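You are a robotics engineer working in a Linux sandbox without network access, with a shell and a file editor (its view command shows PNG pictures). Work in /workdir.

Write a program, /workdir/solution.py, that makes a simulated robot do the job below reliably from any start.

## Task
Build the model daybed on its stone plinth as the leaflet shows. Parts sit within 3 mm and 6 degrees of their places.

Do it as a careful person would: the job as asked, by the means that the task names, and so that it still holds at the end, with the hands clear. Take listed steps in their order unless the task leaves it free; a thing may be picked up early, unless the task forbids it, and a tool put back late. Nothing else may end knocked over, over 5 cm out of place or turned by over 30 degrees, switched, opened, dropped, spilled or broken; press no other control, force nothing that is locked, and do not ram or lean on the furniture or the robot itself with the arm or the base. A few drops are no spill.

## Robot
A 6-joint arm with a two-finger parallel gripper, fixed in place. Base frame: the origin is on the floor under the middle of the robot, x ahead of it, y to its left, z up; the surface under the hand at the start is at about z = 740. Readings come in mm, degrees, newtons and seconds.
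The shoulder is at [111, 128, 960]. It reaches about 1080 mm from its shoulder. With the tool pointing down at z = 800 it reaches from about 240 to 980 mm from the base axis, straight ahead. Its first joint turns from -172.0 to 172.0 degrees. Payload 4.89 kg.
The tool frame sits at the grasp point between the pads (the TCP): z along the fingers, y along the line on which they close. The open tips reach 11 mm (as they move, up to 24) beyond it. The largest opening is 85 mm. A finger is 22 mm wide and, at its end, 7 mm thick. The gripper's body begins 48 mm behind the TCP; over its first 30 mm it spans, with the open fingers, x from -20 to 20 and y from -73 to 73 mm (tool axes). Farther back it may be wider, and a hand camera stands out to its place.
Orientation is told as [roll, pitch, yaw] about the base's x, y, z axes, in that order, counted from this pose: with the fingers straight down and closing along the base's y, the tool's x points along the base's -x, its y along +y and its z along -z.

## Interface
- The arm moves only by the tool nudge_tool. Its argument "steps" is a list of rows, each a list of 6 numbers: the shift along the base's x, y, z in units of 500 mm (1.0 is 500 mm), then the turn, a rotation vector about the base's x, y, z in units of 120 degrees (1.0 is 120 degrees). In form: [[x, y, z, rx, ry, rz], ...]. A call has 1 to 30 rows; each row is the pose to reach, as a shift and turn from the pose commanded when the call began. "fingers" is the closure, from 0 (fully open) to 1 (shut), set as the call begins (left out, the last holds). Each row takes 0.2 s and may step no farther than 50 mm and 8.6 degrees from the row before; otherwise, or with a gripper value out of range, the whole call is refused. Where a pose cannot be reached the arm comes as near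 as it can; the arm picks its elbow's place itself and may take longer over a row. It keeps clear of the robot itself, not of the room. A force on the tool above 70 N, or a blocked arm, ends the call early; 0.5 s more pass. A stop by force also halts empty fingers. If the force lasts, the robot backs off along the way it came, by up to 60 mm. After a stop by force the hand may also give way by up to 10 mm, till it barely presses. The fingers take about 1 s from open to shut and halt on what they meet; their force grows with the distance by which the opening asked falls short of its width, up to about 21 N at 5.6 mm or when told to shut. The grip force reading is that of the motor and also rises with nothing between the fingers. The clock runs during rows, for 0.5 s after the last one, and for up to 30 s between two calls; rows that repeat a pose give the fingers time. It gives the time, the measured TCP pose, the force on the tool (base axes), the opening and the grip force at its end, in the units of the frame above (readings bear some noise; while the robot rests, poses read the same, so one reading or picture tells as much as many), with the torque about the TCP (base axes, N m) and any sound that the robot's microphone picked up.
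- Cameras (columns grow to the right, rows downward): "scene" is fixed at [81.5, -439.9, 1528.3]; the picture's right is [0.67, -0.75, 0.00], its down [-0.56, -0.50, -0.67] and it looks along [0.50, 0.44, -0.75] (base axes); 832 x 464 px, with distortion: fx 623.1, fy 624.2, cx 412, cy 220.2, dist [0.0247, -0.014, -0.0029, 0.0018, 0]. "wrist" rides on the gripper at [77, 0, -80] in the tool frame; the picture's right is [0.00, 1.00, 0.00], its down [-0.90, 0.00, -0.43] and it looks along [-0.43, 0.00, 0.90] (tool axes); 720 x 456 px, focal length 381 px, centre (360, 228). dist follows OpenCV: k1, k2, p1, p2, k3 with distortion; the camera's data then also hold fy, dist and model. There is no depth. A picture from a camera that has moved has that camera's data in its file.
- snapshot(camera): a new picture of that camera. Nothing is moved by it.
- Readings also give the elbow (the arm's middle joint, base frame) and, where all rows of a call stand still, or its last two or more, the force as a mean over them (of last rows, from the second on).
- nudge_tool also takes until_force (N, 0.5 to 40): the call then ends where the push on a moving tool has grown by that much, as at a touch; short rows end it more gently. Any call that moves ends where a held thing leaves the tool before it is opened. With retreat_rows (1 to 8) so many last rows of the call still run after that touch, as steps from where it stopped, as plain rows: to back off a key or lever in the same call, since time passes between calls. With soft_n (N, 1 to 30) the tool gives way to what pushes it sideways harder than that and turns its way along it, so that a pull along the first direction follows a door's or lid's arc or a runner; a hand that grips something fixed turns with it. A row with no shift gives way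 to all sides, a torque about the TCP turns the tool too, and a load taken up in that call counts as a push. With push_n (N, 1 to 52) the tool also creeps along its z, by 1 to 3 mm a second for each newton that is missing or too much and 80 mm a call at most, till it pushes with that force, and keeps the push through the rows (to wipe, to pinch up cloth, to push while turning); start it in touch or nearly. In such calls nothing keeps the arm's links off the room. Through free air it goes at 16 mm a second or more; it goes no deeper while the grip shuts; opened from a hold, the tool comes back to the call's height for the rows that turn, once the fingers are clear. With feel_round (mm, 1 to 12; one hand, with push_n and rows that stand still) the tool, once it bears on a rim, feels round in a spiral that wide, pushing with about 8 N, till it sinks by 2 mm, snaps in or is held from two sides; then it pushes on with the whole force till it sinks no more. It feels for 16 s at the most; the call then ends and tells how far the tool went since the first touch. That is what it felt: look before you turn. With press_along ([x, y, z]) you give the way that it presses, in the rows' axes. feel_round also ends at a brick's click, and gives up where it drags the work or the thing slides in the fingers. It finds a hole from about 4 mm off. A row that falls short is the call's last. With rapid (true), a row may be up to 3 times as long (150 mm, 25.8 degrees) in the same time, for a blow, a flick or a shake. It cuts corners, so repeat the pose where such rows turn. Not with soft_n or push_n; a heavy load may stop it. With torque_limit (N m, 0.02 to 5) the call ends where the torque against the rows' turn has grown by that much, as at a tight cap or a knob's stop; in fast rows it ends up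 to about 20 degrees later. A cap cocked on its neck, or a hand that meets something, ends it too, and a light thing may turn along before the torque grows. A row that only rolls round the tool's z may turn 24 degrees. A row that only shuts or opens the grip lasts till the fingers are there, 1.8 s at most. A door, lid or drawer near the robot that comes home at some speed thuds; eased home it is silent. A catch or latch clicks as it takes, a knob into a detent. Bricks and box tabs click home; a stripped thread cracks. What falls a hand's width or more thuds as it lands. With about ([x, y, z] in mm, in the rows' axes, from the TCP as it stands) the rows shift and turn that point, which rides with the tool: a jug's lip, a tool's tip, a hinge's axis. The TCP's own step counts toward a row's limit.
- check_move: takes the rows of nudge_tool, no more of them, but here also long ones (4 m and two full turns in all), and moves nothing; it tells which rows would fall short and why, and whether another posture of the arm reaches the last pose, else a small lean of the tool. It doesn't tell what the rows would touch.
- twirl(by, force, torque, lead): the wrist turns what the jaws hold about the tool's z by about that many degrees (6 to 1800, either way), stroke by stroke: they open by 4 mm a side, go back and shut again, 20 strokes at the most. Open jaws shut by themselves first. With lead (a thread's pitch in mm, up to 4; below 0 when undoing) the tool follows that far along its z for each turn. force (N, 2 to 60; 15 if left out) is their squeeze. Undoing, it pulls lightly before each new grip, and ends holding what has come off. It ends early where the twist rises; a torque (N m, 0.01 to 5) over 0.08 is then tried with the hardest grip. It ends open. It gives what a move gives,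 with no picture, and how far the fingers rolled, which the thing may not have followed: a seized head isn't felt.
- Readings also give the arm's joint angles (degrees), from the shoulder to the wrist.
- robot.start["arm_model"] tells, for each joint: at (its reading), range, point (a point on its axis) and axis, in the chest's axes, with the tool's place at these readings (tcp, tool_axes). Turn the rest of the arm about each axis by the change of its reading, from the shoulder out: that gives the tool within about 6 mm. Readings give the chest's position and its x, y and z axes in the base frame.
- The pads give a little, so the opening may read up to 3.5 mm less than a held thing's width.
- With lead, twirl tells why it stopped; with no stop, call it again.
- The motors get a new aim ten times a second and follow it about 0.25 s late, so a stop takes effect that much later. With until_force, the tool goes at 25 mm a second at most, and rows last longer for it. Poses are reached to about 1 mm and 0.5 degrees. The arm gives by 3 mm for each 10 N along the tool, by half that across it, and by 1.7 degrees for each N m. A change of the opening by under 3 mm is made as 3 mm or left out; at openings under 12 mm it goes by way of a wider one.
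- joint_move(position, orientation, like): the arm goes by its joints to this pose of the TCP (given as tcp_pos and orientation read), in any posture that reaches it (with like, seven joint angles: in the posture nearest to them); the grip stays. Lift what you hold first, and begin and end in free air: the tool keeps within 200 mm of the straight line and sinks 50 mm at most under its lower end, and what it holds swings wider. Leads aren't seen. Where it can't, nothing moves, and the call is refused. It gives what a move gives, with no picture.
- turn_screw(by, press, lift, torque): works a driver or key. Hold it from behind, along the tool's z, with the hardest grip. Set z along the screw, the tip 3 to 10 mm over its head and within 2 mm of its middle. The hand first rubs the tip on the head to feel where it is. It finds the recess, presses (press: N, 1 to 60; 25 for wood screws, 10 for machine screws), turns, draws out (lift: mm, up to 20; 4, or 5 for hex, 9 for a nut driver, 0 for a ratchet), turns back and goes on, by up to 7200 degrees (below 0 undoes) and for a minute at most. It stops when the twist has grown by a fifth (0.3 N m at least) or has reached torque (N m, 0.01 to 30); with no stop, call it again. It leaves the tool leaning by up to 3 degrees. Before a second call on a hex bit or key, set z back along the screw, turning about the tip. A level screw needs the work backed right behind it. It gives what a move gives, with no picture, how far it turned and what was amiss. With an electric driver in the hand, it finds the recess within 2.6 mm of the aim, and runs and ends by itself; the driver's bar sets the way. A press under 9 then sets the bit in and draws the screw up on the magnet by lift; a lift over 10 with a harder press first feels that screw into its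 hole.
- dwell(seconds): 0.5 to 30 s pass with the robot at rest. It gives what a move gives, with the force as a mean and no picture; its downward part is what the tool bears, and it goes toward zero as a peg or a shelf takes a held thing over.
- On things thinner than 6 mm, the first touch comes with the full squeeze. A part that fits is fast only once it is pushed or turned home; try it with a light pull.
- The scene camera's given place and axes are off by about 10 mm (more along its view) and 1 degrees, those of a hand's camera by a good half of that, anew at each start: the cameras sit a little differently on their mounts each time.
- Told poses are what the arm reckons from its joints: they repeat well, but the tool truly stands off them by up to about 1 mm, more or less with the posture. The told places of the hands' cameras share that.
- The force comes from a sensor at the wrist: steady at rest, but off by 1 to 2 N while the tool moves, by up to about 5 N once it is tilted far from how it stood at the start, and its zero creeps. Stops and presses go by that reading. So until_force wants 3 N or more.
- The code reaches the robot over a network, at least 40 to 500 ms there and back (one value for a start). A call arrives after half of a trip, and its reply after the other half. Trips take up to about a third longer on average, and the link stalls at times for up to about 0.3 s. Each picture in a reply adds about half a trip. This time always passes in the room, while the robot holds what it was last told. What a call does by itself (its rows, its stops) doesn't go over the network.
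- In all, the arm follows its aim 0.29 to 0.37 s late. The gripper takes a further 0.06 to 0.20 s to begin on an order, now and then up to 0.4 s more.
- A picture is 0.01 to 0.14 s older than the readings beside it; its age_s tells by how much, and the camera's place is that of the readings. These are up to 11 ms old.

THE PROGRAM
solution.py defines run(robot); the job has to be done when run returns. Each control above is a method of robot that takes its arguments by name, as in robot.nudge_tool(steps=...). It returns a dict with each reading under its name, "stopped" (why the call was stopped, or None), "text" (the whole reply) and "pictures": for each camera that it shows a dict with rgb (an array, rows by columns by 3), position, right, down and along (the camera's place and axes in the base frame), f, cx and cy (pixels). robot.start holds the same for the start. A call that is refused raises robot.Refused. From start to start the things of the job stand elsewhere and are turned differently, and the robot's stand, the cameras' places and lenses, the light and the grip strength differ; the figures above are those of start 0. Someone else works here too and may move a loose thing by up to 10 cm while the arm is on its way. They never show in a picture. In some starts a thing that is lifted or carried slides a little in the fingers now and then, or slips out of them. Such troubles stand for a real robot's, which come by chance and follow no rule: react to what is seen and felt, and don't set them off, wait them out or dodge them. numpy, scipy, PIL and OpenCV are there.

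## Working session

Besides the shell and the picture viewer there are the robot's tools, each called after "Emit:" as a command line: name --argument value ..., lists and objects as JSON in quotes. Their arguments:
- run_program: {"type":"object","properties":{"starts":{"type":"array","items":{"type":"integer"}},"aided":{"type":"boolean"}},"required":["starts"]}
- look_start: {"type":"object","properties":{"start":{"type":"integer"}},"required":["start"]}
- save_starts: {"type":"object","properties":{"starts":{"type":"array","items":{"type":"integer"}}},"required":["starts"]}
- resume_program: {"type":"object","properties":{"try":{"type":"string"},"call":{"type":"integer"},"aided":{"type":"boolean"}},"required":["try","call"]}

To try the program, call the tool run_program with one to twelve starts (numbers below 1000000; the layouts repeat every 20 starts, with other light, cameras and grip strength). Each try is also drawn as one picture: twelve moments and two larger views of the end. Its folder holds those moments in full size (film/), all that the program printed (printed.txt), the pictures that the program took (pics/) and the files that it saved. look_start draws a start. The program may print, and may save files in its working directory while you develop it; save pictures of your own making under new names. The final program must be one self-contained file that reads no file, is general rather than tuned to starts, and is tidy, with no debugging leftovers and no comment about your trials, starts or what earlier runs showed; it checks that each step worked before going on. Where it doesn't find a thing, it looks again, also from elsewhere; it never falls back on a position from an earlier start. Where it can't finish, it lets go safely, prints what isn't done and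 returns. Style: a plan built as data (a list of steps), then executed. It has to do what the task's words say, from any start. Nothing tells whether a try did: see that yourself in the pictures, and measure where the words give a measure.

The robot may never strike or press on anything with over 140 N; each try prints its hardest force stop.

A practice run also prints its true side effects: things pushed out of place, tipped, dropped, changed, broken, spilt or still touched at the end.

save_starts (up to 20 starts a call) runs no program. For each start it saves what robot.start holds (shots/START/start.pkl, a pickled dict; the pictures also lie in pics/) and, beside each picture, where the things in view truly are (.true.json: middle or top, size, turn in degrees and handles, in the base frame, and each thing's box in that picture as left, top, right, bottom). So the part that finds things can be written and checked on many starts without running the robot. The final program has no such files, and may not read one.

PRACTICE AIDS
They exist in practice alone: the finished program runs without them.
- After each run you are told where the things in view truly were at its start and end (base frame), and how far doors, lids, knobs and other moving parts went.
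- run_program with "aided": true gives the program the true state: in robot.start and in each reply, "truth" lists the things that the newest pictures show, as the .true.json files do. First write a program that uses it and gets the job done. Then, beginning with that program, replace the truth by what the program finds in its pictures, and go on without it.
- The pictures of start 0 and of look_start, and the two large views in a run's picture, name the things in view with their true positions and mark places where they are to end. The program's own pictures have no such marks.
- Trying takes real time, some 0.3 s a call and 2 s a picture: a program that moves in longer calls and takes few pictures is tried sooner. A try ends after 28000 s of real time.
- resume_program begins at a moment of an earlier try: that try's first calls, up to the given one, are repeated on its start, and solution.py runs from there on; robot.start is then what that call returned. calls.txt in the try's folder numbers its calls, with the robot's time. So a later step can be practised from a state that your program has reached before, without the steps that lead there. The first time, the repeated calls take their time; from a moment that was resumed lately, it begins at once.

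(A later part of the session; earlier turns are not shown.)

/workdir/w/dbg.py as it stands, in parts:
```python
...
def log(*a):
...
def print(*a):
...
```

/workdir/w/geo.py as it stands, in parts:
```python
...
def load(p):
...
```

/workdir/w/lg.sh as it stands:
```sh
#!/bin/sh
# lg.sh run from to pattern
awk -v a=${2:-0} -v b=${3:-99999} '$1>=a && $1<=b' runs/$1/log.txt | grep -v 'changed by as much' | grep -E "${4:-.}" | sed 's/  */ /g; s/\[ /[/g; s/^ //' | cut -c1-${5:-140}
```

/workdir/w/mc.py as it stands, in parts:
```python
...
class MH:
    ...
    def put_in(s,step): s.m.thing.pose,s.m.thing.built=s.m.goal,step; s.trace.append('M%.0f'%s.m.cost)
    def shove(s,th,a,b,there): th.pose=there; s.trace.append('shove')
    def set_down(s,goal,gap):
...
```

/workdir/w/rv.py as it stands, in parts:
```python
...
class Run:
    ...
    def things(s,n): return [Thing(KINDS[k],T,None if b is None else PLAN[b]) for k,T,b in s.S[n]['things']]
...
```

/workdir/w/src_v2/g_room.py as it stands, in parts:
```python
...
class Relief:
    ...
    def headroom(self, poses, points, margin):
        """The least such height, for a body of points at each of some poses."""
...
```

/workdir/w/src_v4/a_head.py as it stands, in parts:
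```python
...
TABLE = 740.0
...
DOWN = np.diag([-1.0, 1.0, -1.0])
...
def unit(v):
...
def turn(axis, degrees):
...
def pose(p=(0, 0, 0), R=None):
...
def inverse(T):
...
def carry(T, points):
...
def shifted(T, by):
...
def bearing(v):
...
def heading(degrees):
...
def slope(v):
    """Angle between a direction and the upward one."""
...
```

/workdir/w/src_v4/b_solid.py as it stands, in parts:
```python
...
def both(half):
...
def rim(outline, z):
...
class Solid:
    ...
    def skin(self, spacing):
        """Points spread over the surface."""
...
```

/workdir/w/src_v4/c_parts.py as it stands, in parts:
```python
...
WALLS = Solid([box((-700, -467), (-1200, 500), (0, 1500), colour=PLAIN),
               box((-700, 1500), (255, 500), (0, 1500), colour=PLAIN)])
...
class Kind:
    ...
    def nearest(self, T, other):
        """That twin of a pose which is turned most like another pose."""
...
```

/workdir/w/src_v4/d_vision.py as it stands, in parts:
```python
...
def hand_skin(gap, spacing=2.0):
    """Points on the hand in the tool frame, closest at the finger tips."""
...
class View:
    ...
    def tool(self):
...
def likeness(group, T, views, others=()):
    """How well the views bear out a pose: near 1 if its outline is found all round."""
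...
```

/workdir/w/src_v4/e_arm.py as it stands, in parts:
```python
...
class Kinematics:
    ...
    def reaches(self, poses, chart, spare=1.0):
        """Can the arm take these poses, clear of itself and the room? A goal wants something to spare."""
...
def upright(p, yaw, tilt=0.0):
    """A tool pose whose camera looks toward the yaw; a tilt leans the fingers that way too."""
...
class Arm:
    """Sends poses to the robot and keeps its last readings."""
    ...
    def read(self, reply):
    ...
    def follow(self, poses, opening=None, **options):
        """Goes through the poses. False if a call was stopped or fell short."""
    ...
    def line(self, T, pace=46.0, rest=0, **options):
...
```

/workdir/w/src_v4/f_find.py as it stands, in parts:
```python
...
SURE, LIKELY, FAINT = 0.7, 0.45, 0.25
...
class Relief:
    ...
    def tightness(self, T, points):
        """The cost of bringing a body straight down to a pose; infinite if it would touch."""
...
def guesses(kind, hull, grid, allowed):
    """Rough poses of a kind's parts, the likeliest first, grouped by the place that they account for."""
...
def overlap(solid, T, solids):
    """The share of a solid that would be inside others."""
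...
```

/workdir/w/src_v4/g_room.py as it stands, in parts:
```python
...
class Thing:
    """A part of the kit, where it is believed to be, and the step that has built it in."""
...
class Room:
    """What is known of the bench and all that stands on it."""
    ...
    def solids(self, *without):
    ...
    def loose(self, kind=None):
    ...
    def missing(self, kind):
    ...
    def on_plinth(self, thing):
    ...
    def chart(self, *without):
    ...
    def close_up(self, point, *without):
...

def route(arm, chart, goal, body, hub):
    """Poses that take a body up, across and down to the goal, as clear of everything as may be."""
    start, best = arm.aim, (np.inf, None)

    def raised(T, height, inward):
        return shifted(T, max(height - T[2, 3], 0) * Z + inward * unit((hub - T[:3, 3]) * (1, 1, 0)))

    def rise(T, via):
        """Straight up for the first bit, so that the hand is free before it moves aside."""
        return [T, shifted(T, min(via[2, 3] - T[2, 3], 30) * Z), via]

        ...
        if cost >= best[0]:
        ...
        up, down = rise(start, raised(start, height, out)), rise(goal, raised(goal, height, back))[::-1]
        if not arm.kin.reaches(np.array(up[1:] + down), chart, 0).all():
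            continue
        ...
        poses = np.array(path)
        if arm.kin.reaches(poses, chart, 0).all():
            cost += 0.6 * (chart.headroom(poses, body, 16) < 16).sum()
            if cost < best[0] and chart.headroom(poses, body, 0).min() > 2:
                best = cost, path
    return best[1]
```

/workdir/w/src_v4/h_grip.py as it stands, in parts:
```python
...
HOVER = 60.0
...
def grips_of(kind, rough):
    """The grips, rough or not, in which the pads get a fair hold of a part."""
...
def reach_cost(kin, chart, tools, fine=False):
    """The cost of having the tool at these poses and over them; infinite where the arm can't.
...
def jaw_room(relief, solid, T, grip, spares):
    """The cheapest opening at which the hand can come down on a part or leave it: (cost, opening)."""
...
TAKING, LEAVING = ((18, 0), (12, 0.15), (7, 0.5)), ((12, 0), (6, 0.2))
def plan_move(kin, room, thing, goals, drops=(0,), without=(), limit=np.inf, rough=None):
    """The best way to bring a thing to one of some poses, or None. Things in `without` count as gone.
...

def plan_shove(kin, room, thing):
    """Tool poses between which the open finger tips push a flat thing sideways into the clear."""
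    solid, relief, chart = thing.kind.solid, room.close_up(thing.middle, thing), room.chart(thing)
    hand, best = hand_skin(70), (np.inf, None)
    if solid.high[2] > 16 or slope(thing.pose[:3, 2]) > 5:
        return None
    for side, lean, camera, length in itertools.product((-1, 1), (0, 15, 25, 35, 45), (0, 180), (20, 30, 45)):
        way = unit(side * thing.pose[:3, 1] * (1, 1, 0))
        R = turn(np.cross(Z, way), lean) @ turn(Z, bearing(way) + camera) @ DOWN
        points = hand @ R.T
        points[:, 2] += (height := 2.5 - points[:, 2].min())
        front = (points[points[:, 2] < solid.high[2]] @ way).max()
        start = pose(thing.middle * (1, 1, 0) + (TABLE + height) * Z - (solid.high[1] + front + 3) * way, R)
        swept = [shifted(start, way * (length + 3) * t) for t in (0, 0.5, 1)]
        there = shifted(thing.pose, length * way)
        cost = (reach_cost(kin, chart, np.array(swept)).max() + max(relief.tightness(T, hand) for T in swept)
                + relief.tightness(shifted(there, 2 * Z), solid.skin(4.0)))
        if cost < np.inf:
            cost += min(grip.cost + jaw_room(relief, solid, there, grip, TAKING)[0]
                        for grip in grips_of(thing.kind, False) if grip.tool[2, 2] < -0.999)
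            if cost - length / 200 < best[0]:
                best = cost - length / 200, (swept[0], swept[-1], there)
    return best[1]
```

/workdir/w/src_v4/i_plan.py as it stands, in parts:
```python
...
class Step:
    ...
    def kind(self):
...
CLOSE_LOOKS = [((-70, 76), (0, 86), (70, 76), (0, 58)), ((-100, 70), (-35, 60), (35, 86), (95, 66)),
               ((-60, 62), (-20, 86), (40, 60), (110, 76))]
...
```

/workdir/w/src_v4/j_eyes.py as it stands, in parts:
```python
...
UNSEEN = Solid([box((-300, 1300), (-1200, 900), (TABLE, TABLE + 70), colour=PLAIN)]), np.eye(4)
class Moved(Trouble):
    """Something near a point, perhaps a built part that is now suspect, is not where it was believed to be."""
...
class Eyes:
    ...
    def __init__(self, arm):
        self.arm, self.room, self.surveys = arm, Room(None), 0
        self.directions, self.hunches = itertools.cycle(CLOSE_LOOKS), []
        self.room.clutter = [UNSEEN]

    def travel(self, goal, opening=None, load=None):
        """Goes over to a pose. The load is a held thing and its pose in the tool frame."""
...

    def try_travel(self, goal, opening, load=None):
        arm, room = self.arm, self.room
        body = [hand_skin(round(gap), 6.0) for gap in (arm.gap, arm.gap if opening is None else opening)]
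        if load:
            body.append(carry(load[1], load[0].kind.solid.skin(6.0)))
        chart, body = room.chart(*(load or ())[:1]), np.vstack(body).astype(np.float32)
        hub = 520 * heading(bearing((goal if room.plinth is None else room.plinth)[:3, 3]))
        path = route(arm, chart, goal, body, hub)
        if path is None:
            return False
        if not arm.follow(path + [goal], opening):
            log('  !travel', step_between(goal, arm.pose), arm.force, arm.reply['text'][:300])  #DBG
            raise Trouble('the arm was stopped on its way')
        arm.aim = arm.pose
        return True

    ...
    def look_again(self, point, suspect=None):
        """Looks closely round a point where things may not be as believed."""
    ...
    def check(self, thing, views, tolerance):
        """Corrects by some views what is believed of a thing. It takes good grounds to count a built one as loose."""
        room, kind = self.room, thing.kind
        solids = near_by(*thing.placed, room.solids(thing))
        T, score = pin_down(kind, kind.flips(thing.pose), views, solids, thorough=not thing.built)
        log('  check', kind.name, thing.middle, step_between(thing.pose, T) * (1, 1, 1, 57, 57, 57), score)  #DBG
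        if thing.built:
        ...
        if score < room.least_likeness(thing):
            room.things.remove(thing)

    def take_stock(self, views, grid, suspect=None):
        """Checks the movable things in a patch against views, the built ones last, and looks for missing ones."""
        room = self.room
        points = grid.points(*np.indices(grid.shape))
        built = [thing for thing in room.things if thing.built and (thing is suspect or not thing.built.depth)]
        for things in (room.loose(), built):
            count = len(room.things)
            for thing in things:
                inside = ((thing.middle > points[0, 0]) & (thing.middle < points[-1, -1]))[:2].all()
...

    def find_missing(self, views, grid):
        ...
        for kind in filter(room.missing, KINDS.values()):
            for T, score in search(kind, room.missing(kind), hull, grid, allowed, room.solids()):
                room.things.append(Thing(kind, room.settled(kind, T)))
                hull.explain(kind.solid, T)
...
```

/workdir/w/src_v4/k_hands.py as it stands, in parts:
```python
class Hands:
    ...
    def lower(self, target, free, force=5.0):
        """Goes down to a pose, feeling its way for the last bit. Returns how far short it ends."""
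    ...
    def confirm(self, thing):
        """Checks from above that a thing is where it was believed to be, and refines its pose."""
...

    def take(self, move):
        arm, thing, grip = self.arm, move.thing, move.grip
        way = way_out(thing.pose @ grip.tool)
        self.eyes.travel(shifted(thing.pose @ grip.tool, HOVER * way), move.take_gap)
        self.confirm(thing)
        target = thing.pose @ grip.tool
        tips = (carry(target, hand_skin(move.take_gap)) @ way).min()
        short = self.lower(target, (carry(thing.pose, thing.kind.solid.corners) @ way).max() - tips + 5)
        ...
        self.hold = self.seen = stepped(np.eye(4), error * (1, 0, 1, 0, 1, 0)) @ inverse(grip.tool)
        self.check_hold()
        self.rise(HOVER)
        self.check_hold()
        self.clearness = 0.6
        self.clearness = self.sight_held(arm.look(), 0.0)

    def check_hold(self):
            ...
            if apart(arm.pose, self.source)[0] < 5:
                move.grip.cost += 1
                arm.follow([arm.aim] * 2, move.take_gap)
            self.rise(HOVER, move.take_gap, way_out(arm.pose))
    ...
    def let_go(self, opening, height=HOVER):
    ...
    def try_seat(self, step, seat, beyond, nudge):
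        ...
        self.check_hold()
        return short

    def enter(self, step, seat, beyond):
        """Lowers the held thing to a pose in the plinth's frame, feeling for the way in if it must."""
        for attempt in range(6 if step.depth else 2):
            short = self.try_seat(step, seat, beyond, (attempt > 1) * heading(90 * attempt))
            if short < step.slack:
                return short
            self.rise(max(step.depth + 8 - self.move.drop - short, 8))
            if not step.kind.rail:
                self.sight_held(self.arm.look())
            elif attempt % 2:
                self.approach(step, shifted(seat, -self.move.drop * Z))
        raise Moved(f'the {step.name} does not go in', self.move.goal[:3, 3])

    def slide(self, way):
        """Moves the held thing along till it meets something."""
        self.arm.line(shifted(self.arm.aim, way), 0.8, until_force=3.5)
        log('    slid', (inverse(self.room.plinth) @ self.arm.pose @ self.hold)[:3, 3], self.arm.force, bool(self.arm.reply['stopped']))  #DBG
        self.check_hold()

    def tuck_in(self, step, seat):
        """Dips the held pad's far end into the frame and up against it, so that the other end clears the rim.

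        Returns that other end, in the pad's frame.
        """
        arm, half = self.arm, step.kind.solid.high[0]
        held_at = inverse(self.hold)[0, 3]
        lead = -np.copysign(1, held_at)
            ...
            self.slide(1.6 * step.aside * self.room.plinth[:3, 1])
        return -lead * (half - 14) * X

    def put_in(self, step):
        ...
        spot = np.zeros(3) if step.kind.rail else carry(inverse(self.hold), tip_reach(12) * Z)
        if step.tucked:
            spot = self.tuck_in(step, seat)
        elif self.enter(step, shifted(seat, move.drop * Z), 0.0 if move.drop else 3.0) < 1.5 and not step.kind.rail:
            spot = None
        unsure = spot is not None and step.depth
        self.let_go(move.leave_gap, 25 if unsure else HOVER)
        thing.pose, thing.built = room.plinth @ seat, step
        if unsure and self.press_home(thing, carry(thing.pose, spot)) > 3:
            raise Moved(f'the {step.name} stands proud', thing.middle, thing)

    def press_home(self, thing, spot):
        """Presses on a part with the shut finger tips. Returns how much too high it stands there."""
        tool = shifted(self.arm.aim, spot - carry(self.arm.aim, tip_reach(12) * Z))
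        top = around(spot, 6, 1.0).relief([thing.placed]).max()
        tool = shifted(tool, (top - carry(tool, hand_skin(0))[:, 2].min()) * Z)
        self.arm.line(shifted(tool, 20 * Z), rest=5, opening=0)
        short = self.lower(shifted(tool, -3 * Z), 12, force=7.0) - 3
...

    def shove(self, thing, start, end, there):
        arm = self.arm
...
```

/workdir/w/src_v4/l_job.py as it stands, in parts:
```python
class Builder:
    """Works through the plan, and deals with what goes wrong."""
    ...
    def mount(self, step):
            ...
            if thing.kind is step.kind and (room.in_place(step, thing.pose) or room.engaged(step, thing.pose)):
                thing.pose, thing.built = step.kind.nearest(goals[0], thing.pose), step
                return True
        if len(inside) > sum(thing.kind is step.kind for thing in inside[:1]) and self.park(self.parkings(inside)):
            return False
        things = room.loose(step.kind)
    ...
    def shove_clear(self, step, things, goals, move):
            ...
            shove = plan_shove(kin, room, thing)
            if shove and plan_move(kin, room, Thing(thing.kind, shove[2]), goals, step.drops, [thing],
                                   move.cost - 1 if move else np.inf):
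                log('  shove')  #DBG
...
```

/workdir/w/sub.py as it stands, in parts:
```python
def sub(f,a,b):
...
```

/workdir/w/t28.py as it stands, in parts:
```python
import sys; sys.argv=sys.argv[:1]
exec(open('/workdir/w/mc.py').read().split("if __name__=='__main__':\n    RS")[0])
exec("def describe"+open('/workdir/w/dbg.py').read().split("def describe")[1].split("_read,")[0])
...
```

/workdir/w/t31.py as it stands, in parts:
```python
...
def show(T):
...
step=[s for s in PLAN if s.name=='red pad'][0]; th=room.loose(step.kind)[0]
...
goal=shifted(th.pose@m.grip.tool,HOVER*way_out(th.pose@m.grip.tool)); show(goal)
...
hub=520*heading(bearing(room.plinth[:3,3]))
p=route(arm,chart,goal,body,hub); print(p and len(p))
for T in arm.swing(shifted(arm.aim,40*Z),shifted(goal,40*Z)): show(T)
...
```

```bash
cd /workdir && cat > /tmp/ed.py <<'E'
exec(open('/workdir/w/sub.py').read())
sub('k_hands.py','''        """Dips the held pad's far end into the frame and up against it, so that the other end clears the rim.

        Returns that other end, in the pad's frame.
        """
''','''        """Dips the held pad's far end into the frame and up against it, so that the other end clears the rim."""
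''')
sub('k_hands.py','''        return -lead * (half - 14) * X
''','')
sub('k_hands.py','''        if step.tucked:
            spot = self.tuck_in(step, seat)
        elif self.enter(step, shifted(seat, move.drop * Z), 0.0 if move.drop else 3.0) < 1.5 and not step.kind.rail:
            spot = None
        unsure = spot is not None and step.depth
        self.let_go(move.leave_gap, 25 if unsure else HOVER)
        thing.pose, thing.built = room.plinth @ seat, step
        if unsure and self.press_home(thing, carry(thing.pose, spot)) > 3:
            raise Moved(f'the {step.name} stands proud', thing.middle, thing)

    def press_home(self, thing, spot):
        """Presses on a part with the shut finger tips. Returns how much too high it stands there."""
''','''        if step.tucked:
            self.tuck_in(step, seat)
            unsure = False
        else:
            short = self.enter(step, shifted(seat, move.drop * Z), 0.0 if move.drop else 3.0)
            unsure = step.depth and (short > 1.5 or step.kind.rail)
        self.let_go(move.leave_gap, 25 if unsure else HOVER)
        thing.pose, thing.built = room.plinth @ seat, step
        if unsure:
            self.press_home(thing, carry(thing.pose, spot))
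        if step.tucked:
            self.bed_down(thing)

    def feel(self, thing, spot):
        """Presses on a part with the shut finger tips, and stays. Returns how much too high it stands there."""
''')
sub('k_hands.py','''        self.rise(HOVER)
        return short

''','''        return short

    def press_home(self, thing, spot):
        high = self.feel(thing, spot)
        self.rise(HOVER)
        if high > 3:
            raise Moved(f'the {thing.kind.name} stands proud', thing.middle, thing)

    def bed_down(self, thing):
        """Feels both ends of a pad. One that rides on a rim is rubbed inward and to both sides, till it drops in."""
        arm, (lengthwise, across) = self.arm, thing.pose[:3, :2].T
        for outward in (-lengthwise, lengthwise):
            spot = thing.middle + (thing.kind.solid.high[0] - 14) * outward
            tools = np.array([upright(spot + HOVER * Z, bearing(outward) + turned) for turned in (0, 90, -90)])
            self.eyes.travel(tools[arm.kin.reaches(tools, self.room.chart()).argmax()], 0)
            for size in (3, 4, 5):
                if self.feel(thing, spot) < 2.4:
                    self.rise(HOVER)
                    break
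                pressed = shifted(arm.aim, -2 * Z)
                for inward, aside in ((0, 0), (1, 0), (1, -1), (1, 1)):
                    arm.line(shifted(pressed, size * (aside * across - inward * outward)), 1.0, rest=1)
                    log('    rub', (arm.pose - pressed)[:3, 3], arm.force)  #DBG
                self.rise(20)
            else:
                self.press_home(thing, spot)

''')
sub('l_job.py','''step.kind.nearest(goals[0], thing.pose), step
''','''step.kind.nearest(goals[0], thing.pose), step
                if step.tucked:
                    self.hands.bed_down(thing)
''')
sub('j_eyes.py','''    def try_travel(self, goal, opening, load=None):
        arm, room = self.arm, self.room
''','''    def try_travel(self, goal, opening, load=None):
        """Where there is no direct way, the hand first draws back into the open and sets its fingers there."""
        ahead = bearing((goal if self.room.plinth is None else self.room.plinth)[:3, 3])
        hub = upright(520 * heading(ahead) + (TABLE + 280) * Z, ahead)
        if self.take_route(goal, hub, opening, load):
            return True
        log('  !withdraw', self.arm.aim[:3, 3], goal[:3, 3])  #DBG
        self.take_route(hub, hub, None, load, anyhow=True)
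        self.arm.follow([self.arm.aim] * 5, opening)
        return self.take_route(goal, hub, opening, load)

    def take_route(self, goal, hub, opening, load, anyhow=False):
        arm, room = self.arm, self.room
''')
sub('j_eyes.py','''        hub = 520 * heading(bearing((goal if room.plinth is None else room.plinth)[:3, 3]))
        path = route(arm, chart, goal, body, hub)
''','''        path = route(arm, chart, goal, body, hub, anyhow)
''')
sub('g_room.py','''def route(arm, chart, goal, body, hub):
    """Poses that take a body up, across and down to the goal, as clear of everything as may be."""
''','''def route(arm, chart, goal, body, hub, anyhow):
    """Poses that take a body up, across and down to a goal that is known to be free, as clear of all as may be.

    Where it is tight, the way bends toward the hub. If it must be gone `anyhow`, the least faulty one will do.
    """
''')
sub('g_room.py',"unit((hub - T[:3, 3]) * (1, 1, 0)))","unit((hub - T)[:3, 3] * (1, 1, 0)))")
sub('g_room.py',"if not arm.kin.reaches(np.array(up[1:] + down), chart, 0).all():","if not (anyhow or arm.kin.reaches(np.array(up[1:] + down), chart, 0).all()):")
sub('g_room.py','''        if arm.kin.reaches(poses, chart, 0).all():
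            cost += 0.6 * (chart.headroom(poses, body, 16) < 16).sum()
            if cost < best[0] and chart.headroom(poses, body, 0).min() > 2:
                best = cost, path
''','''        faults = (~arm.kin.reaches(poses, chart, 0)).sum()
        if anyhow or not faults:
            faults += (chart.headroom(poses, body, 0)[:len(path) - len(down[-2:])] < 2).sum()
            cost += 0.6 * (chart.headroom(poses, body, 16) < 16).sum() + 20 * faults
            if cost < best[0] and (anyhow or not faults):
                best = cost, path
''')
E
python3 /tmp/ed.py; sed -i 's/^hub=.*/hub=pose(520*heading(bearing(room.plinth[:3,3])))/; s/route(arm,chart,goal,body,hub)/route(arm,chart,goal,body,hub,False)/' w/t31.py; cat >> w/t31.py <<'E'
print('path'); [print(T[:3,3].round(), chart.headroom([T],body,0).round()) for T in p[-6:]]
st=pickle.load(open('/workdir/shots/127/start.pkl','rb')); arm=Arm(type('R',(),dict(start=st))); room=Room(None); room.clutter=[UNSEEN]; chart=room.chart()
hub=upright(520*heading(-45)+(TABLE+280)*Z,-45); t0=time.time()
p=route(arm,chart,hub,body,hub,True); print(time.time()-t0)
for T in p: show(T)
E
python3 w/t31.py | sed -n '/^path/,$p'
```

```text
path
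[671. 286. 865.] [105.]
[671. 325. 848.] [88.]
[670. 364. 831.] [67.]
[670. 364. 831.] [67.]
[684. 396. 831.] [58.]
[698. 428. 831.] [-1376.]
0.4060506820678711
[  31. -529. 1029.] [-107.8    5.   101.6  106.6   90.  -103.3] [413.] [[461. 461. 461.]] [False, False]
[  73. -524. 1028.] [-103.3    4.2  102.6  106.8   90.   -94.3] [407.] [[460. 460. 460.]] [True, True]
[ 115. -515. 1027.] [-98.9   3.5 103.5 107.   90.  -85.4] [401.] [[459. 459. 459.]] [True, True]
[ 156. -503. 1026.] [-94.4   2.7 104.5 107.2  90.  -76.4] [394.] [[458. 458. 458.]] [True, True]
[ 196. -488. 1025.] [-89.8   1.9 105.5 107.4  90.  -67.3] [388.] [[457. 457. 457.]] [True, True]
[ 234. -469. 1024.] [-85.2   1.2 106.4 107.6  90.  -58.2] [382.] [[456. 456. 456.]] [True, True]
[ 270. -448. 1023.] [-80.5   0.5 107.3 107.8  90.  -49. ] [377.] [[455. 455. 455.]] [True, True]
[ 305. -424. 1022.] [-75.8  -0.3 108.2 107.9  90.  -39.8] [371.] [[454. 454. 454.]] [True, True]
[ 338. -397. 1021.] [-71.1  -0.9 109.  108.1  90.  -30.6] [366.] [[453. 453. 453.]] [True, True]
[ 368. -368. 1020.] [-66.3  -1.6 109.8 108.2  90.  -21.3] [360.] [[452. 452. 452.]] [True, True]
```

```bash
cd /workdir && cat > /tmp/ed.py <<'E'
exec(open('/workdir/w/sub.py').read())
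sub('g_room.py','''            faults += (chart.headroom(poses, body, 0)[:len(path) - len(down[-2:])] < 2).sum()
''','''            over_goal = np.abs(poses - goal)[:, :2].max((1, 2)) < 1e-3
            faults += ((chart.headroom(poses, body, 0) < 2) & ~over_goal).sum()
''')
E
python3 /tmp/ed.py; python3 w/t31.py | sed -n '/^path/,$p' | head -8; cat > /tmp/x1.py <<'E'
_b0=Builder.build
def _build(b):
    b.hands.bed_down([t for t in b.room.things if t.kind.name=='red pad'][0]); _b0(b)
Builder.build=_build
STOP=13
E
python3 w/res.py 033_start134 116 "$(cat /tmp/x1.py)"
```

```text
path
[687. 236. 903.] [142.]
[693. 272. 888.] [128.]
[697. 310. 874.] [113.]
[700. 349. 859.] [99.]
[700. 388. 845.] [73.]
[698. 428. 831.] [-1376.]
0.32337522506713867
033_start134 call 324 t 529.1
```

Emit:
resume_program --try "033_start134" --call 324

```text
start 134: the program ran to its end; ended at 635 s after 60 calls; force stops 0; side effects: none; picture: runs/036_start134/film.png
truly, at the start (base frame, mm): stone plinth middle [633.0, 52.0, 748.0], turned -90.0 degrees; model leg middle [926.0, -234.0, 770.0], turned 118.0 degrees; model leg middle [650.0, -109.0, 770.0], turned 4.0 degrees; model leg middle [417.0, -38.0, 770.0], turned 29.0 degrees; model leg middle [694.0, -333.0, 770.0], turned 172.0 degrees; short apron middle [815.0, -192.0, 761.0], turned -90.0 degrees; long apron middle [836.0, 273.0, 751.0], turned -106.0 degrees; short apron middle [912.0, -284.0, 751.0], turned -165.0 degrees; long apron middle [800.0, 33.0, 756.0], turned -90.0 degrees; seat frame middle [644.0, 258.0, 746.0], turned 0.0 degrees; yellow model pad middle [662.0, 373.0, 746.0], turned -1.0 degrees; red model pad middle [612.0, 438.0, 746.0], turned 3.0 degrees; model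 backrest middle [855.0, 33.0, 764.0], turned -90.0 degrees; model armrest middle [605.0, -216.0, 760.0], turned 0.0 degrees; model armrest middle [605.0, -262.0, 760.0], turned 0.0 degrees; model bolster middle [702.0, -233.0, 747.0], turned -131.0 degrees
truly, at the end (base frame, mm): stone plinth middle [633.0, 52.0, 748.0], turned -90.0 degrees; model leg middle [679.0, -52.0, 776.0], turned 0.0 degrees; model leg middle [587.0, 156.0, 776.0], turned 0.0 degrees; model leg middle [589.0, -52.0, 776.0], turned 90.0 degrees; short apron middle [633.0, 157.0, 785.0], turned -180.0 degrees; short apron middle [633.0, -52.0, 785.0], turned -180.0 degrees; long apron middle [587.0, 53.0, 785.0], turned 90.0 degrees; seat frame middle [633.0, 53.0, 802.0], turned -90.0 degrees; yellow model pad middle [614.0, 53.0, 810.0], turned 90.0 degrees; red model pad middle [651.0, 52.0, 810.0], turned -90.0 degrees; model backrest middle [855.0, 33.0, 764.0], turned -90.0 degrees; model armrest middle [605.0, -216.0, 760.0], turned 0.0 degrees; model armrest middle [605.0, -262.0, 760.0], turned 0.0 degrees; model bolster middle [632.0, -34.0, 823.0], turned -90.0 degrees; model cushion middle [774.0, -342.0, 747.0], turned -36.0 degrees; model bolster middle [633.0, 139.0, 823.0], turned -90.0 degrees
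```

```bash
cd /workdir && w/lg.sh $(ls runs | tail -1) 0 9999 'pressed|rub|in short|PRINT|STEP|END' 150
```

```text
540.6 #000 pressed 0.83 [-1.1 -0.1 7.5]
553.1 #000 pressed 3.66 [-0.2 0. 1.4]
554.5 #000 rub [0. 0. 2.] [-2. 0.2 6.1]
556.2 #000 rub [-0.4 2.7 0. ] [-0.7 0. 1.4]
557.8 #000 rub [-3.5 2.4 -0.1] [-0.3 0.4 1.3]
560.0 #000 rub [2.2 3. 0. ] [-0.7 -0.3 1.3]
566.4 #000 pressed -0.22 [-0.8 -0.1 2.3]
568.0 #000 STEP bolster (-86 0 76) from [473. -339. 747.] cost 0.1 w16 tip[0, 0, 3] tilt 0/0 gaps 34/28 drop 0.0
590.0 #004 in short -0.22 force [-1.3 0. 2.3] at [0.52 -0.2 -0.28 0.01 -0. 0.29]
593.1 #005 STEP bolster (86 0 76) from [701. -233. 747.] cost 0.1 w16 tip[0, 0, 3] tilt 0/0 gaps 34/28 drop 0.0
614.2 #010 in short -0.60 force [-0.3 -0.4 1.8] at [-0.23 -0.45 -0.6 -0.09 -0.1 0.14]
634.7 #015 END
```

```bash
cd /workdir && cat > /tmp/ed.py <<'E'
exec(open('/workdir/w/sub.py').read())
s=open('/workdir/src/h_grip.py').read()
i=s.index('def plan_shove')
s=s[:i]+'''def plan_shove(kin, room, thing):
    """A way to bring a flat thing sideways into the clear with the open finger tips, or None.

    They push it from behind or, where there is no room for that, drag it by its top. Given are the
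    tool's first pose, its shift, and whether it drags.
    """
    solid, relief, chart = thing.kind.solid, room.close_up(thing.middle, thing), room.chart(thing)
    hand, (_, side, top), best = hand_skin(70), solid.high, (np.inf, None)
    if top > 16 or slope(thing.pose[:3, 2]) > 5:
        return None
    for drags, way, lean, camera, length in itertools.product(
            (False, True), both(unit(thing.pose[:3, 1] * (1, 1, 0))), (0, 15, 25, 35, 45), (0, 180), (20, 30, 45)):
        R = turn(np.cross(Z, way), lean) @ turn(Z, bearing(way) + camera) @ DOWN
        points = hand @ R.T
        points[:, 2] += (height := (top if drags else 2.5) - points[:, 2].min())
        behind = (points[points[:, 2] < top + drags] @ way).max() + (-8 if drags else side + 3)
        start = pose(thing.middle * (1, 1, 0) + (TABLE + height) * Z - behind * way, R)
        swept = [shifted(start, way * (length + 3) * t) for t in (0, 0.5, 1)]
        there = shifted(thing.pose, length * way)
        cost = (reach_cost(kin, chart, np.array(swept)).max() + max(relief.tightness(T, hand) for T in swept)
                + relief.tightness(shifted(there, 2 * Z), solid.skin(4.0)) + 3 * drags - length / 200)
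        if cost < best[0]:
            cost += min(grip.cost + jaw_room(relief, solid, there, grip, TAKING)[0]
                        for grip in grips_of(thing.kind, False) if grip.tool[2, 2] < -0.999)
            if cost < best[0]:
                best = cost, (start, length * way, drags)
    return best[1]


'''
open('/workdir/src/h_grip.py','w').write(s)
s=open('/workdir/src/k_hands.py').read()
i=s.index('    def shove(')
s=s[:i]+'''    def shove(self, thing, start, way, drags):
        arm = self.arm
        self.eyes.travel(shifted(start, HOVER * Z), 70)
        if self.lower(shifted(start, -2 * drags * Z), 22, force=4.0) < 2.5 + 2 * drags:
            if drags:
                arm.line(shifted(arm.aim, -2 * Z))
            log('    shoving', (arm.pose - start)[:3, 3], arm.force)  #DBG
            arm.line(shifted(arm.aim, way + 3 * (not drags) * unit(way)), 5.0, until_force=10)
            log('    shoved', (arm.pose - start)[:3, 3], arm.force)  #DBG
            arm.line(shifted(arm.aim, 4 * (Z if drags else -unit(way))))
            thing.pose = shifted(thing.pose, way)
        self.rise(HOVER)
        self.eyes.look_again(thing.middle)


'''
open('/workdir/src/k_hands.py','w').write(s)
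sub('l_job.py','''plan_move(kin, room, Thing(thing.kind, shove[2]), goals, step.drops, [thing],
                                   move.cost - 1 if move else np.inf):''','''plan_move(kin, room, Thing(thing.kind, shifted(thing.pose, shove[1])), goals, step.drops,
                                   [thing], move.cost - 1 if move else np.inf):''')
sub('k_hands.py','''    def take(self, move):
''','''    def take(self, move):
        """Takes a thing. A grip that fails counts as a worse one from then on."""
''')
sub('k_hands.py','''        self.confirm(thing)
        target''','''        self.confirm(thing)
        grip.cost += 1
        target''')
sub('k_hands.py','''        self.check_hold()
        self.rise(HOVER)
        self.check_hold()
''','''        self.check_hold()
        grip.cost -= 1
        self.rise(HOVER)
        self.check_hold()
''')
sub('k_hands.py','''                move.grip.cost += 1
''','')
sub('/workdir/w/mc.py',"def shove(s,th,a,b,there): th.pose=there; s.trace.append('shove')","def shove(s,th,a,way,d): th.pose=shifted(th.pose,way); s.trace.append('drag' if d else 'shove')\n    def bed_down(s,t): pass")
E
python3 /tmp/ed.py; cat > /tmp/x1.py <<'E'
def _build(b):
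    room=b.room; red=[t for t in room.things if t.kind.name=='red pad'][0]
    log('plan',plan_shove(b.arm.kin,room,red)[1:])
    room.clutter[0]=(WALLS,room.bench@pose((38,0,0)))
    s=plan_shove(b.arm.kin,room,red); log('plan',s[1:],slope(-s[0][:3,2]),red.middle,carry(inverse(room.bench),red.middle))
    b.hands.shove(red,*s)
Builder.build=_build
E
python3 w/res.py 033_start134 99 "$(cat /tmp/x1.py)"
```

```text
033_start134 call 271 t 451.7
```

Emit:
resume_program --try "033_start134" --call 271

```text
start 134: the program ran to its end; ended at 475 s after 12 calls; force stops 0; side effects: none; picture: runs/037_start134/film.png
truly, at the start (base frame, mm): stone plinth middle [633.0, 52.0, 748.0], turned -90.0 degrees; model leg middle [926.0, -234.0, 770.0], turned 118.0 degrees; model leg middle [650.0, -109.0, 770.0], turned 4.0 degrees; model leg middle [417.0, -38.0, 770.0], turned 29.0 degrees; model leg middle [694.0, -333.0, 770.0], turned 172.0 degrees; short apron middle [815.0, -192.0, 761.0], turned -90.0 degrees; long apron middle [836.0, 273.0, 751.0], turned -106.0 degrees; short apron middle [912.0, -284.0, 751.0], turned -165.0 degrees; long apron middle [800.0, 33.0, 756.0], turned -90.0 degrees; seat frame middle [644.0, 258.0, 746.0], turned 0.0 degrees; yellow model pad middle [662.0, 373.0, 746.0], turned -1.0 degrees; red model pad middle [612.0, 438.0, 746.0], turned 3.0 degrees; model backrest middle [855.0, 33.0, 764.0], turned -90.0 degrees; model armrest middle [605.0, -216.0, 760.0], turned 0.0 degrees; model armrest middle [605.0, -262.0, 760.0], turned 0.0 degrees; model bolster middle [702.0, -233.0, 747.0], turned -131.0 degrees
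truly, at the end (base frame, mm): stone plinth middle [633.0, 52.0, 748.0], turned -90.0 degrees; model leg middle [679.0, -52.0, 776.0], turned 0.0 degrees; model leg middle [678.0, 157.0, 776.0], turned 90.0 degrees; model leg middle [587.0, 156.0, 776.0], turned 0.0 degrees; model leg middle [588.0, -52.0, 776.0], turned 90.0 degrees; short apron middle [633.0, 157.0, 785.0], turned -180.0 degrees; long apron middle [678.0, 52.0, 785.0], turned 90.0 degrees; short apron middle [633.0, -52.0, 785.0], turned -180.0 degrees; long apron middle [587.0, 53.0, 785.0], turned 90.0 degrees; seat frame middle [633.0, 53.0, 802.0], turned -90.0 degrees; yellow model pad middle [614.0, 53.0, 810.0], turned 90.0 degrees; red model pad middle [612.0, 438.0, 746.0], turned 3.0 degrees; model backrest middle [855.0, 33.0, 764.0], turned -90.0 degrees; model armrest middle [605.0, -216.0, 760.0], turned 0.0 degrees; model armrest middle [605.0, -262.0, 760.0], turned 0.0 degrees; model bolster middle [702.0, -233.0, 747.0], turned -131.0 degrees
```

```bash
cd /workdir && w/lg.sh $(ls runs | tail -1) 0 9999 . 150
```

```text
451.8 #000 plan ([2.48 -44.93 0. ] False)
451.8 #000 plan ([2.48 -44.93 0. ] False) 25.00 [615.43 394.13 746. ] [-361.85 -237.41 5.4 ]
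475.0 #004 check red pad [615.43 394.13 746. ] [-1.91 23.9 15.51 -79.48 -4.18 -0.24] 0.46
475.0 #004 missing []
475.0 #004 END
```

```bash
cd /workdir && sed -n 1,58p src/f_find.py | head -30; sed -n 150,406p src/f_find.py
```

```text
# ---------------------------------------------------------------- finding things

# Grades of a pose's likeness, and of what edges alone tell of a part on the model.
SURE, LIKELY, FAINT = 0.7, 0.45, 0.25
TRACED, HINTED = 0.48, 0.32
rating = operator.itemgetter(1)


class Grid:
    """Square cells over a patch of the table."""

    def __init__(self, low, high, cell):
        self.low, self.cell = np.array(low[:2], float), cell
        self.shape = tuple(np.ceil((np.array(high[:2]) - self.low) / cell).astype(int)[::-1] + 1)

    def cells(self, points):
        """Rows and columns of points; those outside go to the border."""
        return tuple(np.clip((points[..., i] - self.low[i]) / self.cell + 0.5, 0, self.shape[1 - i] - 1)
                     .astype(np.intp) for i in (1, 0))

    def points(self, rows, columns, z=TABLE):
        return np.stack(np.broadcast_arrays(self.low[0] + columns * self.cell,
                                            self.low[1] + rows * self.cell, z), axis=-1)

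    def warp(self, view, image, z):
        """What a view shows at each cell, were it at this height."""
        T = inverse(view.place)
        K = np.array([[view.f, 0, view.centre[0]], [0, view.f, view.centre[1]], [0, 0, 1]])
        H = K @ np.c_[T[:3, :2] * self.cell, carry(T, np.r_[self.low, z])]
        return cv2.warpPerspective(image, H, self.shape[::-1], flags=cv2.INTER_LINEAR | cv2.WARP_INVERSE_MAP)
    solid, peaks = kind.solid, []
    for R in kind.rests:
        z = TABLE + min(0.7 * np.ptp(solid.corners @ R[2]), 30)
        colours = np.maximum(hull.slice(grid, z), hull.slice(grid, z + 9)) * allowed[..., None]
        kernels = outline_kernels(solid, R, grid.cell)
        size = len(next(iter(kernels.values())))
        reach = np.hypot(*np.ptp(solid.corners @ R[:2].T, axis=0)) / 2
        yaws = np.linspace(0, 180, int(np.pi * reach / 5) + 1, endpoint=False)
        best, best_yaw = np.zeros(grid.shape, np.float32), np.zeros(grid.shape)
        for yaw in yaws:
            M = cv2.getRotationMatrix2D((size // 2,) * 2, -yaw, 1)
            score = 0
            for channel, kernel in kernels.items():
                kernel = cv2.blur(cv2.warpAffine(kernel, M, (size, size)), (2, 2))[::2, ::2] * 4
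                score = score + cv2.filter2D(colours[..., channel], -1, kernel, borderType=cv2.BORDER_CONSTANT)
            best_yaw[score > best] = yaw
            best = np.maximum(best, score)
        for row, column in np.argwhere((best > 0.25) & (best >= cv2.dilate(best, disc(4)))):
            peaks.append((best[row, column], grid.points(row, column), best_yaw[row, column], R))
    groups = []
    for score, place, yaw, R in sorted(peaks, key=lambda peak: -peak[0]):
        group = next((g for g in groups if np.linalg.norm(g[1] - place) < 18), None)
        if group is None:
            groups.append(group := (score, place, []))
        for T in (resting(solid, turn(Z, yaw + flip) @ R, place) for flip in (0, 180)):
            if score > 0.6 * group[0] and not any(same_pose(kind, T, other, 14, 12) for other in group[2]):
                group[2].append(T)
    return [poses for _, _, poses in groups]


def same_pose(kind, A, B, distance, angle):
    middle = pose(kind.solid.middle)
    return any(np.all(np.less(apart(A @ middle, twin @ middle), (distance, angle))) for twin in kind.twins(B))


def best_views(solid, T, views, count=5):
    """Views that show a solid well, from directions as different as may be."""
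    points = carry(T, solid.corners)
    middle = carry(T, solid.middle)
    rated = []
    for view in views:
        sight = view.place[:3, 3] - middle
        shown = view.shows(view.project(points)[0]).mean()
        if shown > 0.3:
            rated.append((shown ** 2 / np.linalg.norm(sight), unit(sight), view))
    chosen = []
    while rated and len(chosen) < count:
        chosen.append(max(rated, key=lambda r: r[0] * min([0.6] + [np.linalg.norm(r[1] - c[1]) for c in chosen])))
        rated = [r for r in rated if r is not chosen[-1]]
    return [view for _, _, view in chosen]


def near_by(solid, T, solids, reach=50):
    """Those of the solids that come near one."""
    points = carry(T, solid.skin(10.0))
    return [(other, place) for other, place in solids
            if other.distance(carry(inverse(place), points)).min() < reach]


@functools.cache
def filling(solid):
    """Points spread through a solid."""
    points = np.mgrid[tuple(map(slice, solid.low + 1.5, solid.high, [3] * 3))].reshape(3, -1).T
    points = points[solid.distance(points) < 0]
    return points[np.random.default_rng(0).permutation(len(points))[:400]]


def overlap(solid, T, solids):
    """The share of a solid that would be inside others."""
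    points = carry(T, filling(solid))
    return sum((other.distance(carry(inverse(place), points)) < -1).mean() for other, place in solids)


def oddness(solid, T, solids):
    """What counts against a pose: that it is sunk in the table or in other things, or hangs in the air."""
    points = carry(T, solid.skin(4.0))
    over_table = points[:, 2].min() - TABLE
    gap = min([over_table] + [other.distance(carry(inverse(place), points)).min() for other, place in solids])
    return 0.4 * ramp(-over_table, 2.5, 8) + 0.4 * ramp(overlap(solid, T, solids), 0.15, 0.3) + 0.15 * ramp(gap, 3, 8)


def tumbles(kind, T, solids):
    """Poses in which a part lies on what is under it, about where a pose has it, rolled round its length.

    Upholstery looks the same upside down, so it is only rolled as far as its side.
    """
    solid, place = kind.solid, carry(T, kind.solid.middle)
    relief = Relief(around(place, solid.radius + 10, 2.0), solids)
    lying = turn(Y, 90 * solid.lengthwise[2])
    rolls = range(0, 360, 20) if solid.colours[0] == WOOD else range(-80, 81, 20)
    for flipped, roll in itertools.product(kind.flips(T), rolls):
        lain = resting(solid, turn(Z, bearing(flipped[:3, :3] @ solid.lengthwise)) @ turn(X, roll) @ lying, place)
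        yield shifted(lain, -np.percentile(relief.over(carry(lain, solid.skin(4.0)), 0), 2) * Z)


def pin_down(kind, poses, views, solids, thorough=False):
    """The best of some rough poses after fitting, and its likeness. Its tilt is kept if that will do."""
    solid = kind.solid
    views, others = best_views(solid, poses[0], views), near_by(solid, poses[0], solids)
    if len(views) < 2:
        return poses[0], 0.0

    def rated(T, prior, reaches):
        T = fit(alone(solid), T, views, prior, reaches, others)
        doubt = 0.04 * (prior is FREE) + kind.soft * np.interp(slope(T[:3, 2]), (0, 3, 40, 90), (0, 0.1, 0.12, 0.3))
        return T, likeness(alone(solid), T, views, others) - doubt - oddness(solid, T, others)

    def likeliest(starts):
        return sorted((rated(T, UNTILTED, COARSE) for T in starts), key=rating, reverse=True)

    kept = likeliest(poses)
    tried = [rated(kept[0][0], UNTILTED, (2, 2)), rated(poses[0], FREE, FINE)]
    if tried[0][1] > 0.12:
        tried += [rated(T, FREE, (8, 6) + FINE) for T, _ in kept[:3]]
    best, middle = max(tried, key=rating), pose(solid.middle)
    if thorough and 0.05 < best[1] < SURE:
        kept = likeliest([T @ pose(by * solid.lengthwise) for T, _ in kept[:4] for by in both(9)]
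                         + list(tumbles(kind, best[0], others)))
        best = max(best, rated(kept[0][0], UNTILTED, FINE), *(rated(T, FREE, (8, 6) + FINE) for T, _ in kept[:6]),
                   key=rating)
        for axis, angle in itertools.product(np.eye(3), both(22)):
            if FAINT < best[1] < SURE:
                T = best[0] @ middle @ pose(R=turn(axis, angle)) @ inverse(middle)
                best = max(best, rated(T, FREE, COARSE + FINE), key=rating)
    if solid.radius > 90 and FAINT < best[1] < 0.9:
        best = max(best, *(rated(best[0] @ pose(by * solid.lengthwise), UNTILTED, (6,) + FINE)
                           for by in mirrored(8, 16, 24)), key=rating)
    return best


def search(kind, count, hull, grid, allowed, solids):
    """Up to so many parts of a kind, as poses with their likeness."""
    found, groups = [], guesses(kind, hull, grid, allowed)[:count + 3]
    clear = 0.55 if kind.soft else SURE
    for poses in groups:
        found.append(pin_down(kind, poses, hull.views, solids))
        if DEBUG: print('   ', kind.name, len(poses), carry(found[-1][0], kind.solid.middle).round(), round(slope(found[-1][0][:3, 2])), round(found[-1][1], 2))  #DBG
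        if sum(score > SURE for _, score in found) >= count:
            break
    for index in sorted(range(len(found)), key=lambda i: -found[i][1])[:count + 1]:
        if found[index][1] < clear and sum(score > clear for _, score in found) < count:
            found[index] = pin_down(kind, [found[index][0], *groups[index]], hull.views, solids, True)
            if DEBUG: print('     thorough', carry(found[index][0], kind.solid.middle).round(), round(slope(found[index][0][:3, 2])), round(found[index][1], 2))  #DBG
    chosen = []
    for T, score in sorted(found, key=rating, reverse=True):
        taken = [(kind.solid, other) for other, _ in chosen] + [s for s in solids if s[0].colours[0] != PLAIN]
        if score > LIKELY and overlap(kind.solid, T, taken) < 0.2:
            chosen.append((T, score))
    return chosen[:count]


def stray_edges(views, known, grid, heights):
    """By direction, height and cell: how clearly (0 to 255) the views show an edge that is no known thing's."""
    fine = Grid(grid.low, grid.low + (np.array(grid.shape[::-1]) - 1) * grid.cell, grid.cell / 2)
    field = np.zeros((8, len(heights), *grid.shape), np.float32)
    for view in views:
        free, edges = view.free.astype(np.float32), group_edges(known, np.eye(4), view, (), 0.0)
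        for uv, normal in zip(edges.uv, edges.normal) if edges else ():
            run = 2 * np.array([-normal[1], normal[0]])
            cv2.line(free, *(np.round(8 * (uv + s * run)).astype(int) for s in (-1, 1)), 0, 3, shift=3)
        for level, z in enumerate(heights):
            image = fine.warp(view, view.smooth, z)
            gx, gy = (cv2.Sobel(image, -1, *order, scale=0.25) for order in ((1, 0), (0, 1)))
            cosine, sine, power = ((a * b).sum(2) for a, b in ((gx - gy, gx + gy), (2 * gx, gy), (gx, gx)))
            power += (gy * gy).sum(2) + 1e-3
            clear = ramp(np.sqrt(power) / (np.linalg.norm(image, axis=2) + 40), 0.04, 0.14) * fine.warp(view, free, z)
            for k in range(8):
                along_it = ramp(-(cosine * np.cos(k * np.pi / 4) + sine * np.sin(k * np.pi / 4)) / power, 0.65, 0.9)
                field[k, level] += cv2.dilate(np.float32(clear * along_it), np.ones((2, 2)))[::2, ::2]
    return (field * 255 / len(views)).astype(np.uint8)


def upper_edges(solid, R, count=48):
    """Points, told from its middle, and directions of those edges of a solid so turned that show from above."""
    points, tangents, rounded, _ = solid.edge_samples()
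    shown = sum(~solid.hits(points, (1000 * Z + 250 * heading(a)) @ R).any(0) for a in range(45, 360, 90))
    upper = (shown >= 3) & (np.abs(tangents @ R[2]) < 0.7)
    index = np.flatnonzero(upper & ~rounded if (upper & ~rounded).sum() > count / 2 else upper)
    index = index[np.linspace(0, len(index) - 1, count).astype(int)]
    return (points[index] - solid.middle) @ R.T, tangents[index] @ R.T


def comb(kind, views, known, plinth):
    """The likeliest pose of a part that has fallen on the model, where only its edges tell, and its likeness."""
    solid, corners, cells = kind.solid, carry(plinth, PLINTH.corners), np.array([4.0, 2.0, 2.0])
    margin = np.ceil(np.array([20, solid.radius, solid.radius]) / cells).astype(int)
    grid = Grid(corners.min(0) - solid.radius - 10, corners.max(0) + solid.radius + 10, cells[1])
    top = max(carry(T, other.corners)[:, 2].max() for other, T in known)
    heights = np.arange(TABLE, top + 45, cells[0])
    field, peaks = stray_edges(views, known, grid, heights), []
    for rest, tip in itertools.product(kind.rests, mirrored(0, 14, 28) if kind.soft else mirrored(0, 10)):
        R = turn(Y, tip) @ rest
        points, tangents = upper_edges(solid, R)
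        for yaw in np.linspace(0, 360, int(np.pi * solid.radius / 2), endpoint=False):
            S = turn(Z, yaw)
            firsts = margin + np.clip(np.round((points @ S.T)[:, ::-1] / cells).astype(int), -margin, margin)
            score = np.zeros(field.shape[1:] - 2 * margin, np.uint16)
            for k, first in zip(np.round(bearing(S @ tangents.T) / 22.5).astype(int) % 8, firsts):
                score += field[k][tuple(map(slice, first, first + score.shape))]
            level, row, column = np.unravel_index(score.argmax(), score.shape) + margin
            T = pose(grid.points(row, column, heights[level]), S @ R) @ pose(-solid.middle)
            peaks.append((score.max() / len(points) / 255, T))
    tried = []
    for score, T in sorted(peaks, key=lambda peak: -peak[0]):
        if len(tried) < 12 and not any(same_pose(kind, T, other, 5, 6) for other, _, _ in tried):
            fitted = fit(alone(solid), T, views, FREE, (5, 4) + FINE, known)
            score = (score + likeness(alone(solid), fitted, views, known)) / 2 - oddness(solid, fitted, known)
            tried.append((T, fitted, score))
            if DEBUG: print('     comb', round(score, 2), carry(T, solid.middle).round(), round(bearing(T[:3, 0])), round(slope(T[:3, 2])), round(tried[-1][2], 2))  #DBG
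    return max(tried, key=lambda row: row[2])[1:]


def locate_bench(views, centre):
    """The bench's pose, by a rail that stands in its holder; None if no holders bear one out."""
    hull, grid = Hull(views, []), around(centre, 520, 3.0)
    everywhere, group = np.ones(grid.shape, bool), [(solid, np.eye(4)) for solid in HOLDERS]
    best = 0.35, None
    for name, places in RACKED.items():
        kind = KINDS[name]
        for T, _ in search(replace(kind, rests=kind.rests[:1]), kind.count + 1, hull, grid, everywhere, []):
            for place, flip in itertools.product(places, (0, 180)):
                bench = pose((*T[:2, 3], TABLE + place[2, 3]), turn(Z, bearing(T[:3, 0]) + flip)) @ inverse(place)
                if (centre - bench[:3, 3]) @ bench[:3, 1] < -100:
                    bench = fit(group, bench, views, SLIDING, (5,) + FINE)
                    best = max(best, (likeness(group, bench, views), bench), key=lambda pair: pair[0])
                    if DEBUG: print('bench', name, bench[:3, 3].round(), round(likeness(group, bench, views), 2))  #DBG
        if best[0] > SURE:
            break
    return best[1]


def find_leaflets(views, bench):
    """The leaflets at the back of the bench, by their pale lower edges."""
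    corners = carry(bench, BENCH)
    grid = Grid(corners.min(0) - 200, corners.max(0) + 200, 3.0)
    seen = sum(grid.warp(v, np.dstack([v.colours[..., 3] * v.free, v.free]), TABLE + 2) for v in views)
    pale = (seen[..., 0] + 0.05) / (seen[..., 1] + 0.1)
    edge, side = np.linspace(-204, 204, 24), np.linspace(6, 60, 8)
    inner, outer = (np.array([(x, -5 * s, 0) for x in edge]
                             + [(k * (210 + 6 * s), y, 0) for k in (-1, 1) for y in side]) for s in (-1, 1))
    found = []
    for xs in (np.arange(-200, 200, 4), np.arange(600, 850, 4)):
        places = carry(bench, np.array([(x, y, 0) for x in xs for y in np.arange(-20, 120, 4)]))
        rated = []
        for yaw in range(-20, 21, 2):
            R = bench[:3, :3] @ turn(Z, yaw)
            score = (pale[grid.cells(places[:, None] + inner @ R.T)]
                     - pale[grid.cells(places[:, None] + outer @ R.T)]).mean(1)
            rated.append((score.max(), pose(places[score.argmax()], R)))
        score, T = max(rated, key=lambda pair: pair[0])
        if DEBUG: print('leaflet', round(score, 2), carry(inverse(bench), T[:3, 3]).round(), round(bearing((inverse(bench) @ T)[:3, 0])))  #DBG
        if score > 0.12:
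            found.append((LEAFLET, T))
    return found


DEBUG = False  #DBG
```

```bash
cd /workdir && cat > /tmp/ed.py <<'E'
exec(open('/workdir/w/sub.py').read())
sub('f_find.py','''def search(kind, count, hull, grid, allowed, solids):
    """Up to so many parts of a kind, as poses with their likeness."""
    found, groups = [], guesses(kind, hull, grid, allowed)[:count + 3]
    clear = 0.55 if kind.soft else SURE
''','''def clear_likeness(kind):
    """The likeness above which a pose is in no doubt."""
    return 0.55 if kind.soft else SURE


def search(kind, count, hull, grid, allowed, solids, rivals=()):
    """Up to so many parts of a kind, as poses with their likeness. The `rivals` are such poses known before."""
    found, groups, clear = [], guesses(kind, hull, grid, allowed)[:count + 3], clear_likeness(kind)
''')
sub('f_find.py','''    for T, score in sorted(found, key=rating, reverse=True):
''','''    for T, score in sorted([*rivals, *(pair for pair in found if pair[1] > LIKELY)], key=rating, reverse=True):
''')
sub('f_find.py',"if score > LIKELY and overlap(kind.solid, T, taken) < 0.2:","if overlap(kind.solid, T, taken) < 0.2:")
sub('j_eyes.py','''        """Corrects by some views what is believed of a thing. It takes good grounds to count a built one as loose."""
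''','''        """Corrects by some views what is believed of a thing. It takes good grounds to count a built one as loose.

        A loose one that fits but poorly is put in doubt, to be searched for anew.
        """
''')
sub('j_eyes.py','''            room.things.remove(thing)

    def take_stock''','''            room.things.remove(thing)
        elif score < clear_likeness(kind) and not room.on_plinth(thing):
            room.things.remove(thing)
            self.doubted.append((thing, score))

    def take_stock''')
sub('j_eyes.py','''            count = len(room.things)
''','''            count, self.doubted = len(room.things), []
''')
sub('j_eyes.py','''            for T, score in search(kind, room.missing(kind), hull, grid, allowed, room.solids()):
''','''            rivals = [(thing.pose, score) for thing, score in self.doubted if thing.kind is kind]
            for T, score in search(kind, room.missing(kind), hull, grid, allowed, room.solids(), rivals):
''')
sub('j_eyes.py',"self.directions, self.hunches = itertools.cycle(CLOSE_LOOKS), []","self.directions, self.hunches, self.doubted = itertools.cycle(CLOSE_LOOKS), [], []")
E
python3 /tmp/ed.py; cat > /tmp/x1.py <<'E'
def _build(b):
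    room=b.room; red=[t for t in room.things if t.kind.name=='red pad'][0]
    b.eyes.look_again(red.middle)
    red=[t for t in room.things if t.kind.name=='red pad'][0]
    room.clutter[0]=(WALLS,room.bench@pose((35,0,0)))
    s=plan_shove(b.arm.kin,room,red); log('plan',s[1:],slope(-s[0][:3,2]),red.middle,carry(inverse(room.bench),red.middle))
    b.hands.shove(red,*s)
Builder.build=_build
E
python3 w/res.py 033_start134 99 "$(cat /tmp/x1.py)"
```

```text
033_start134 call 271 t 451.7
```

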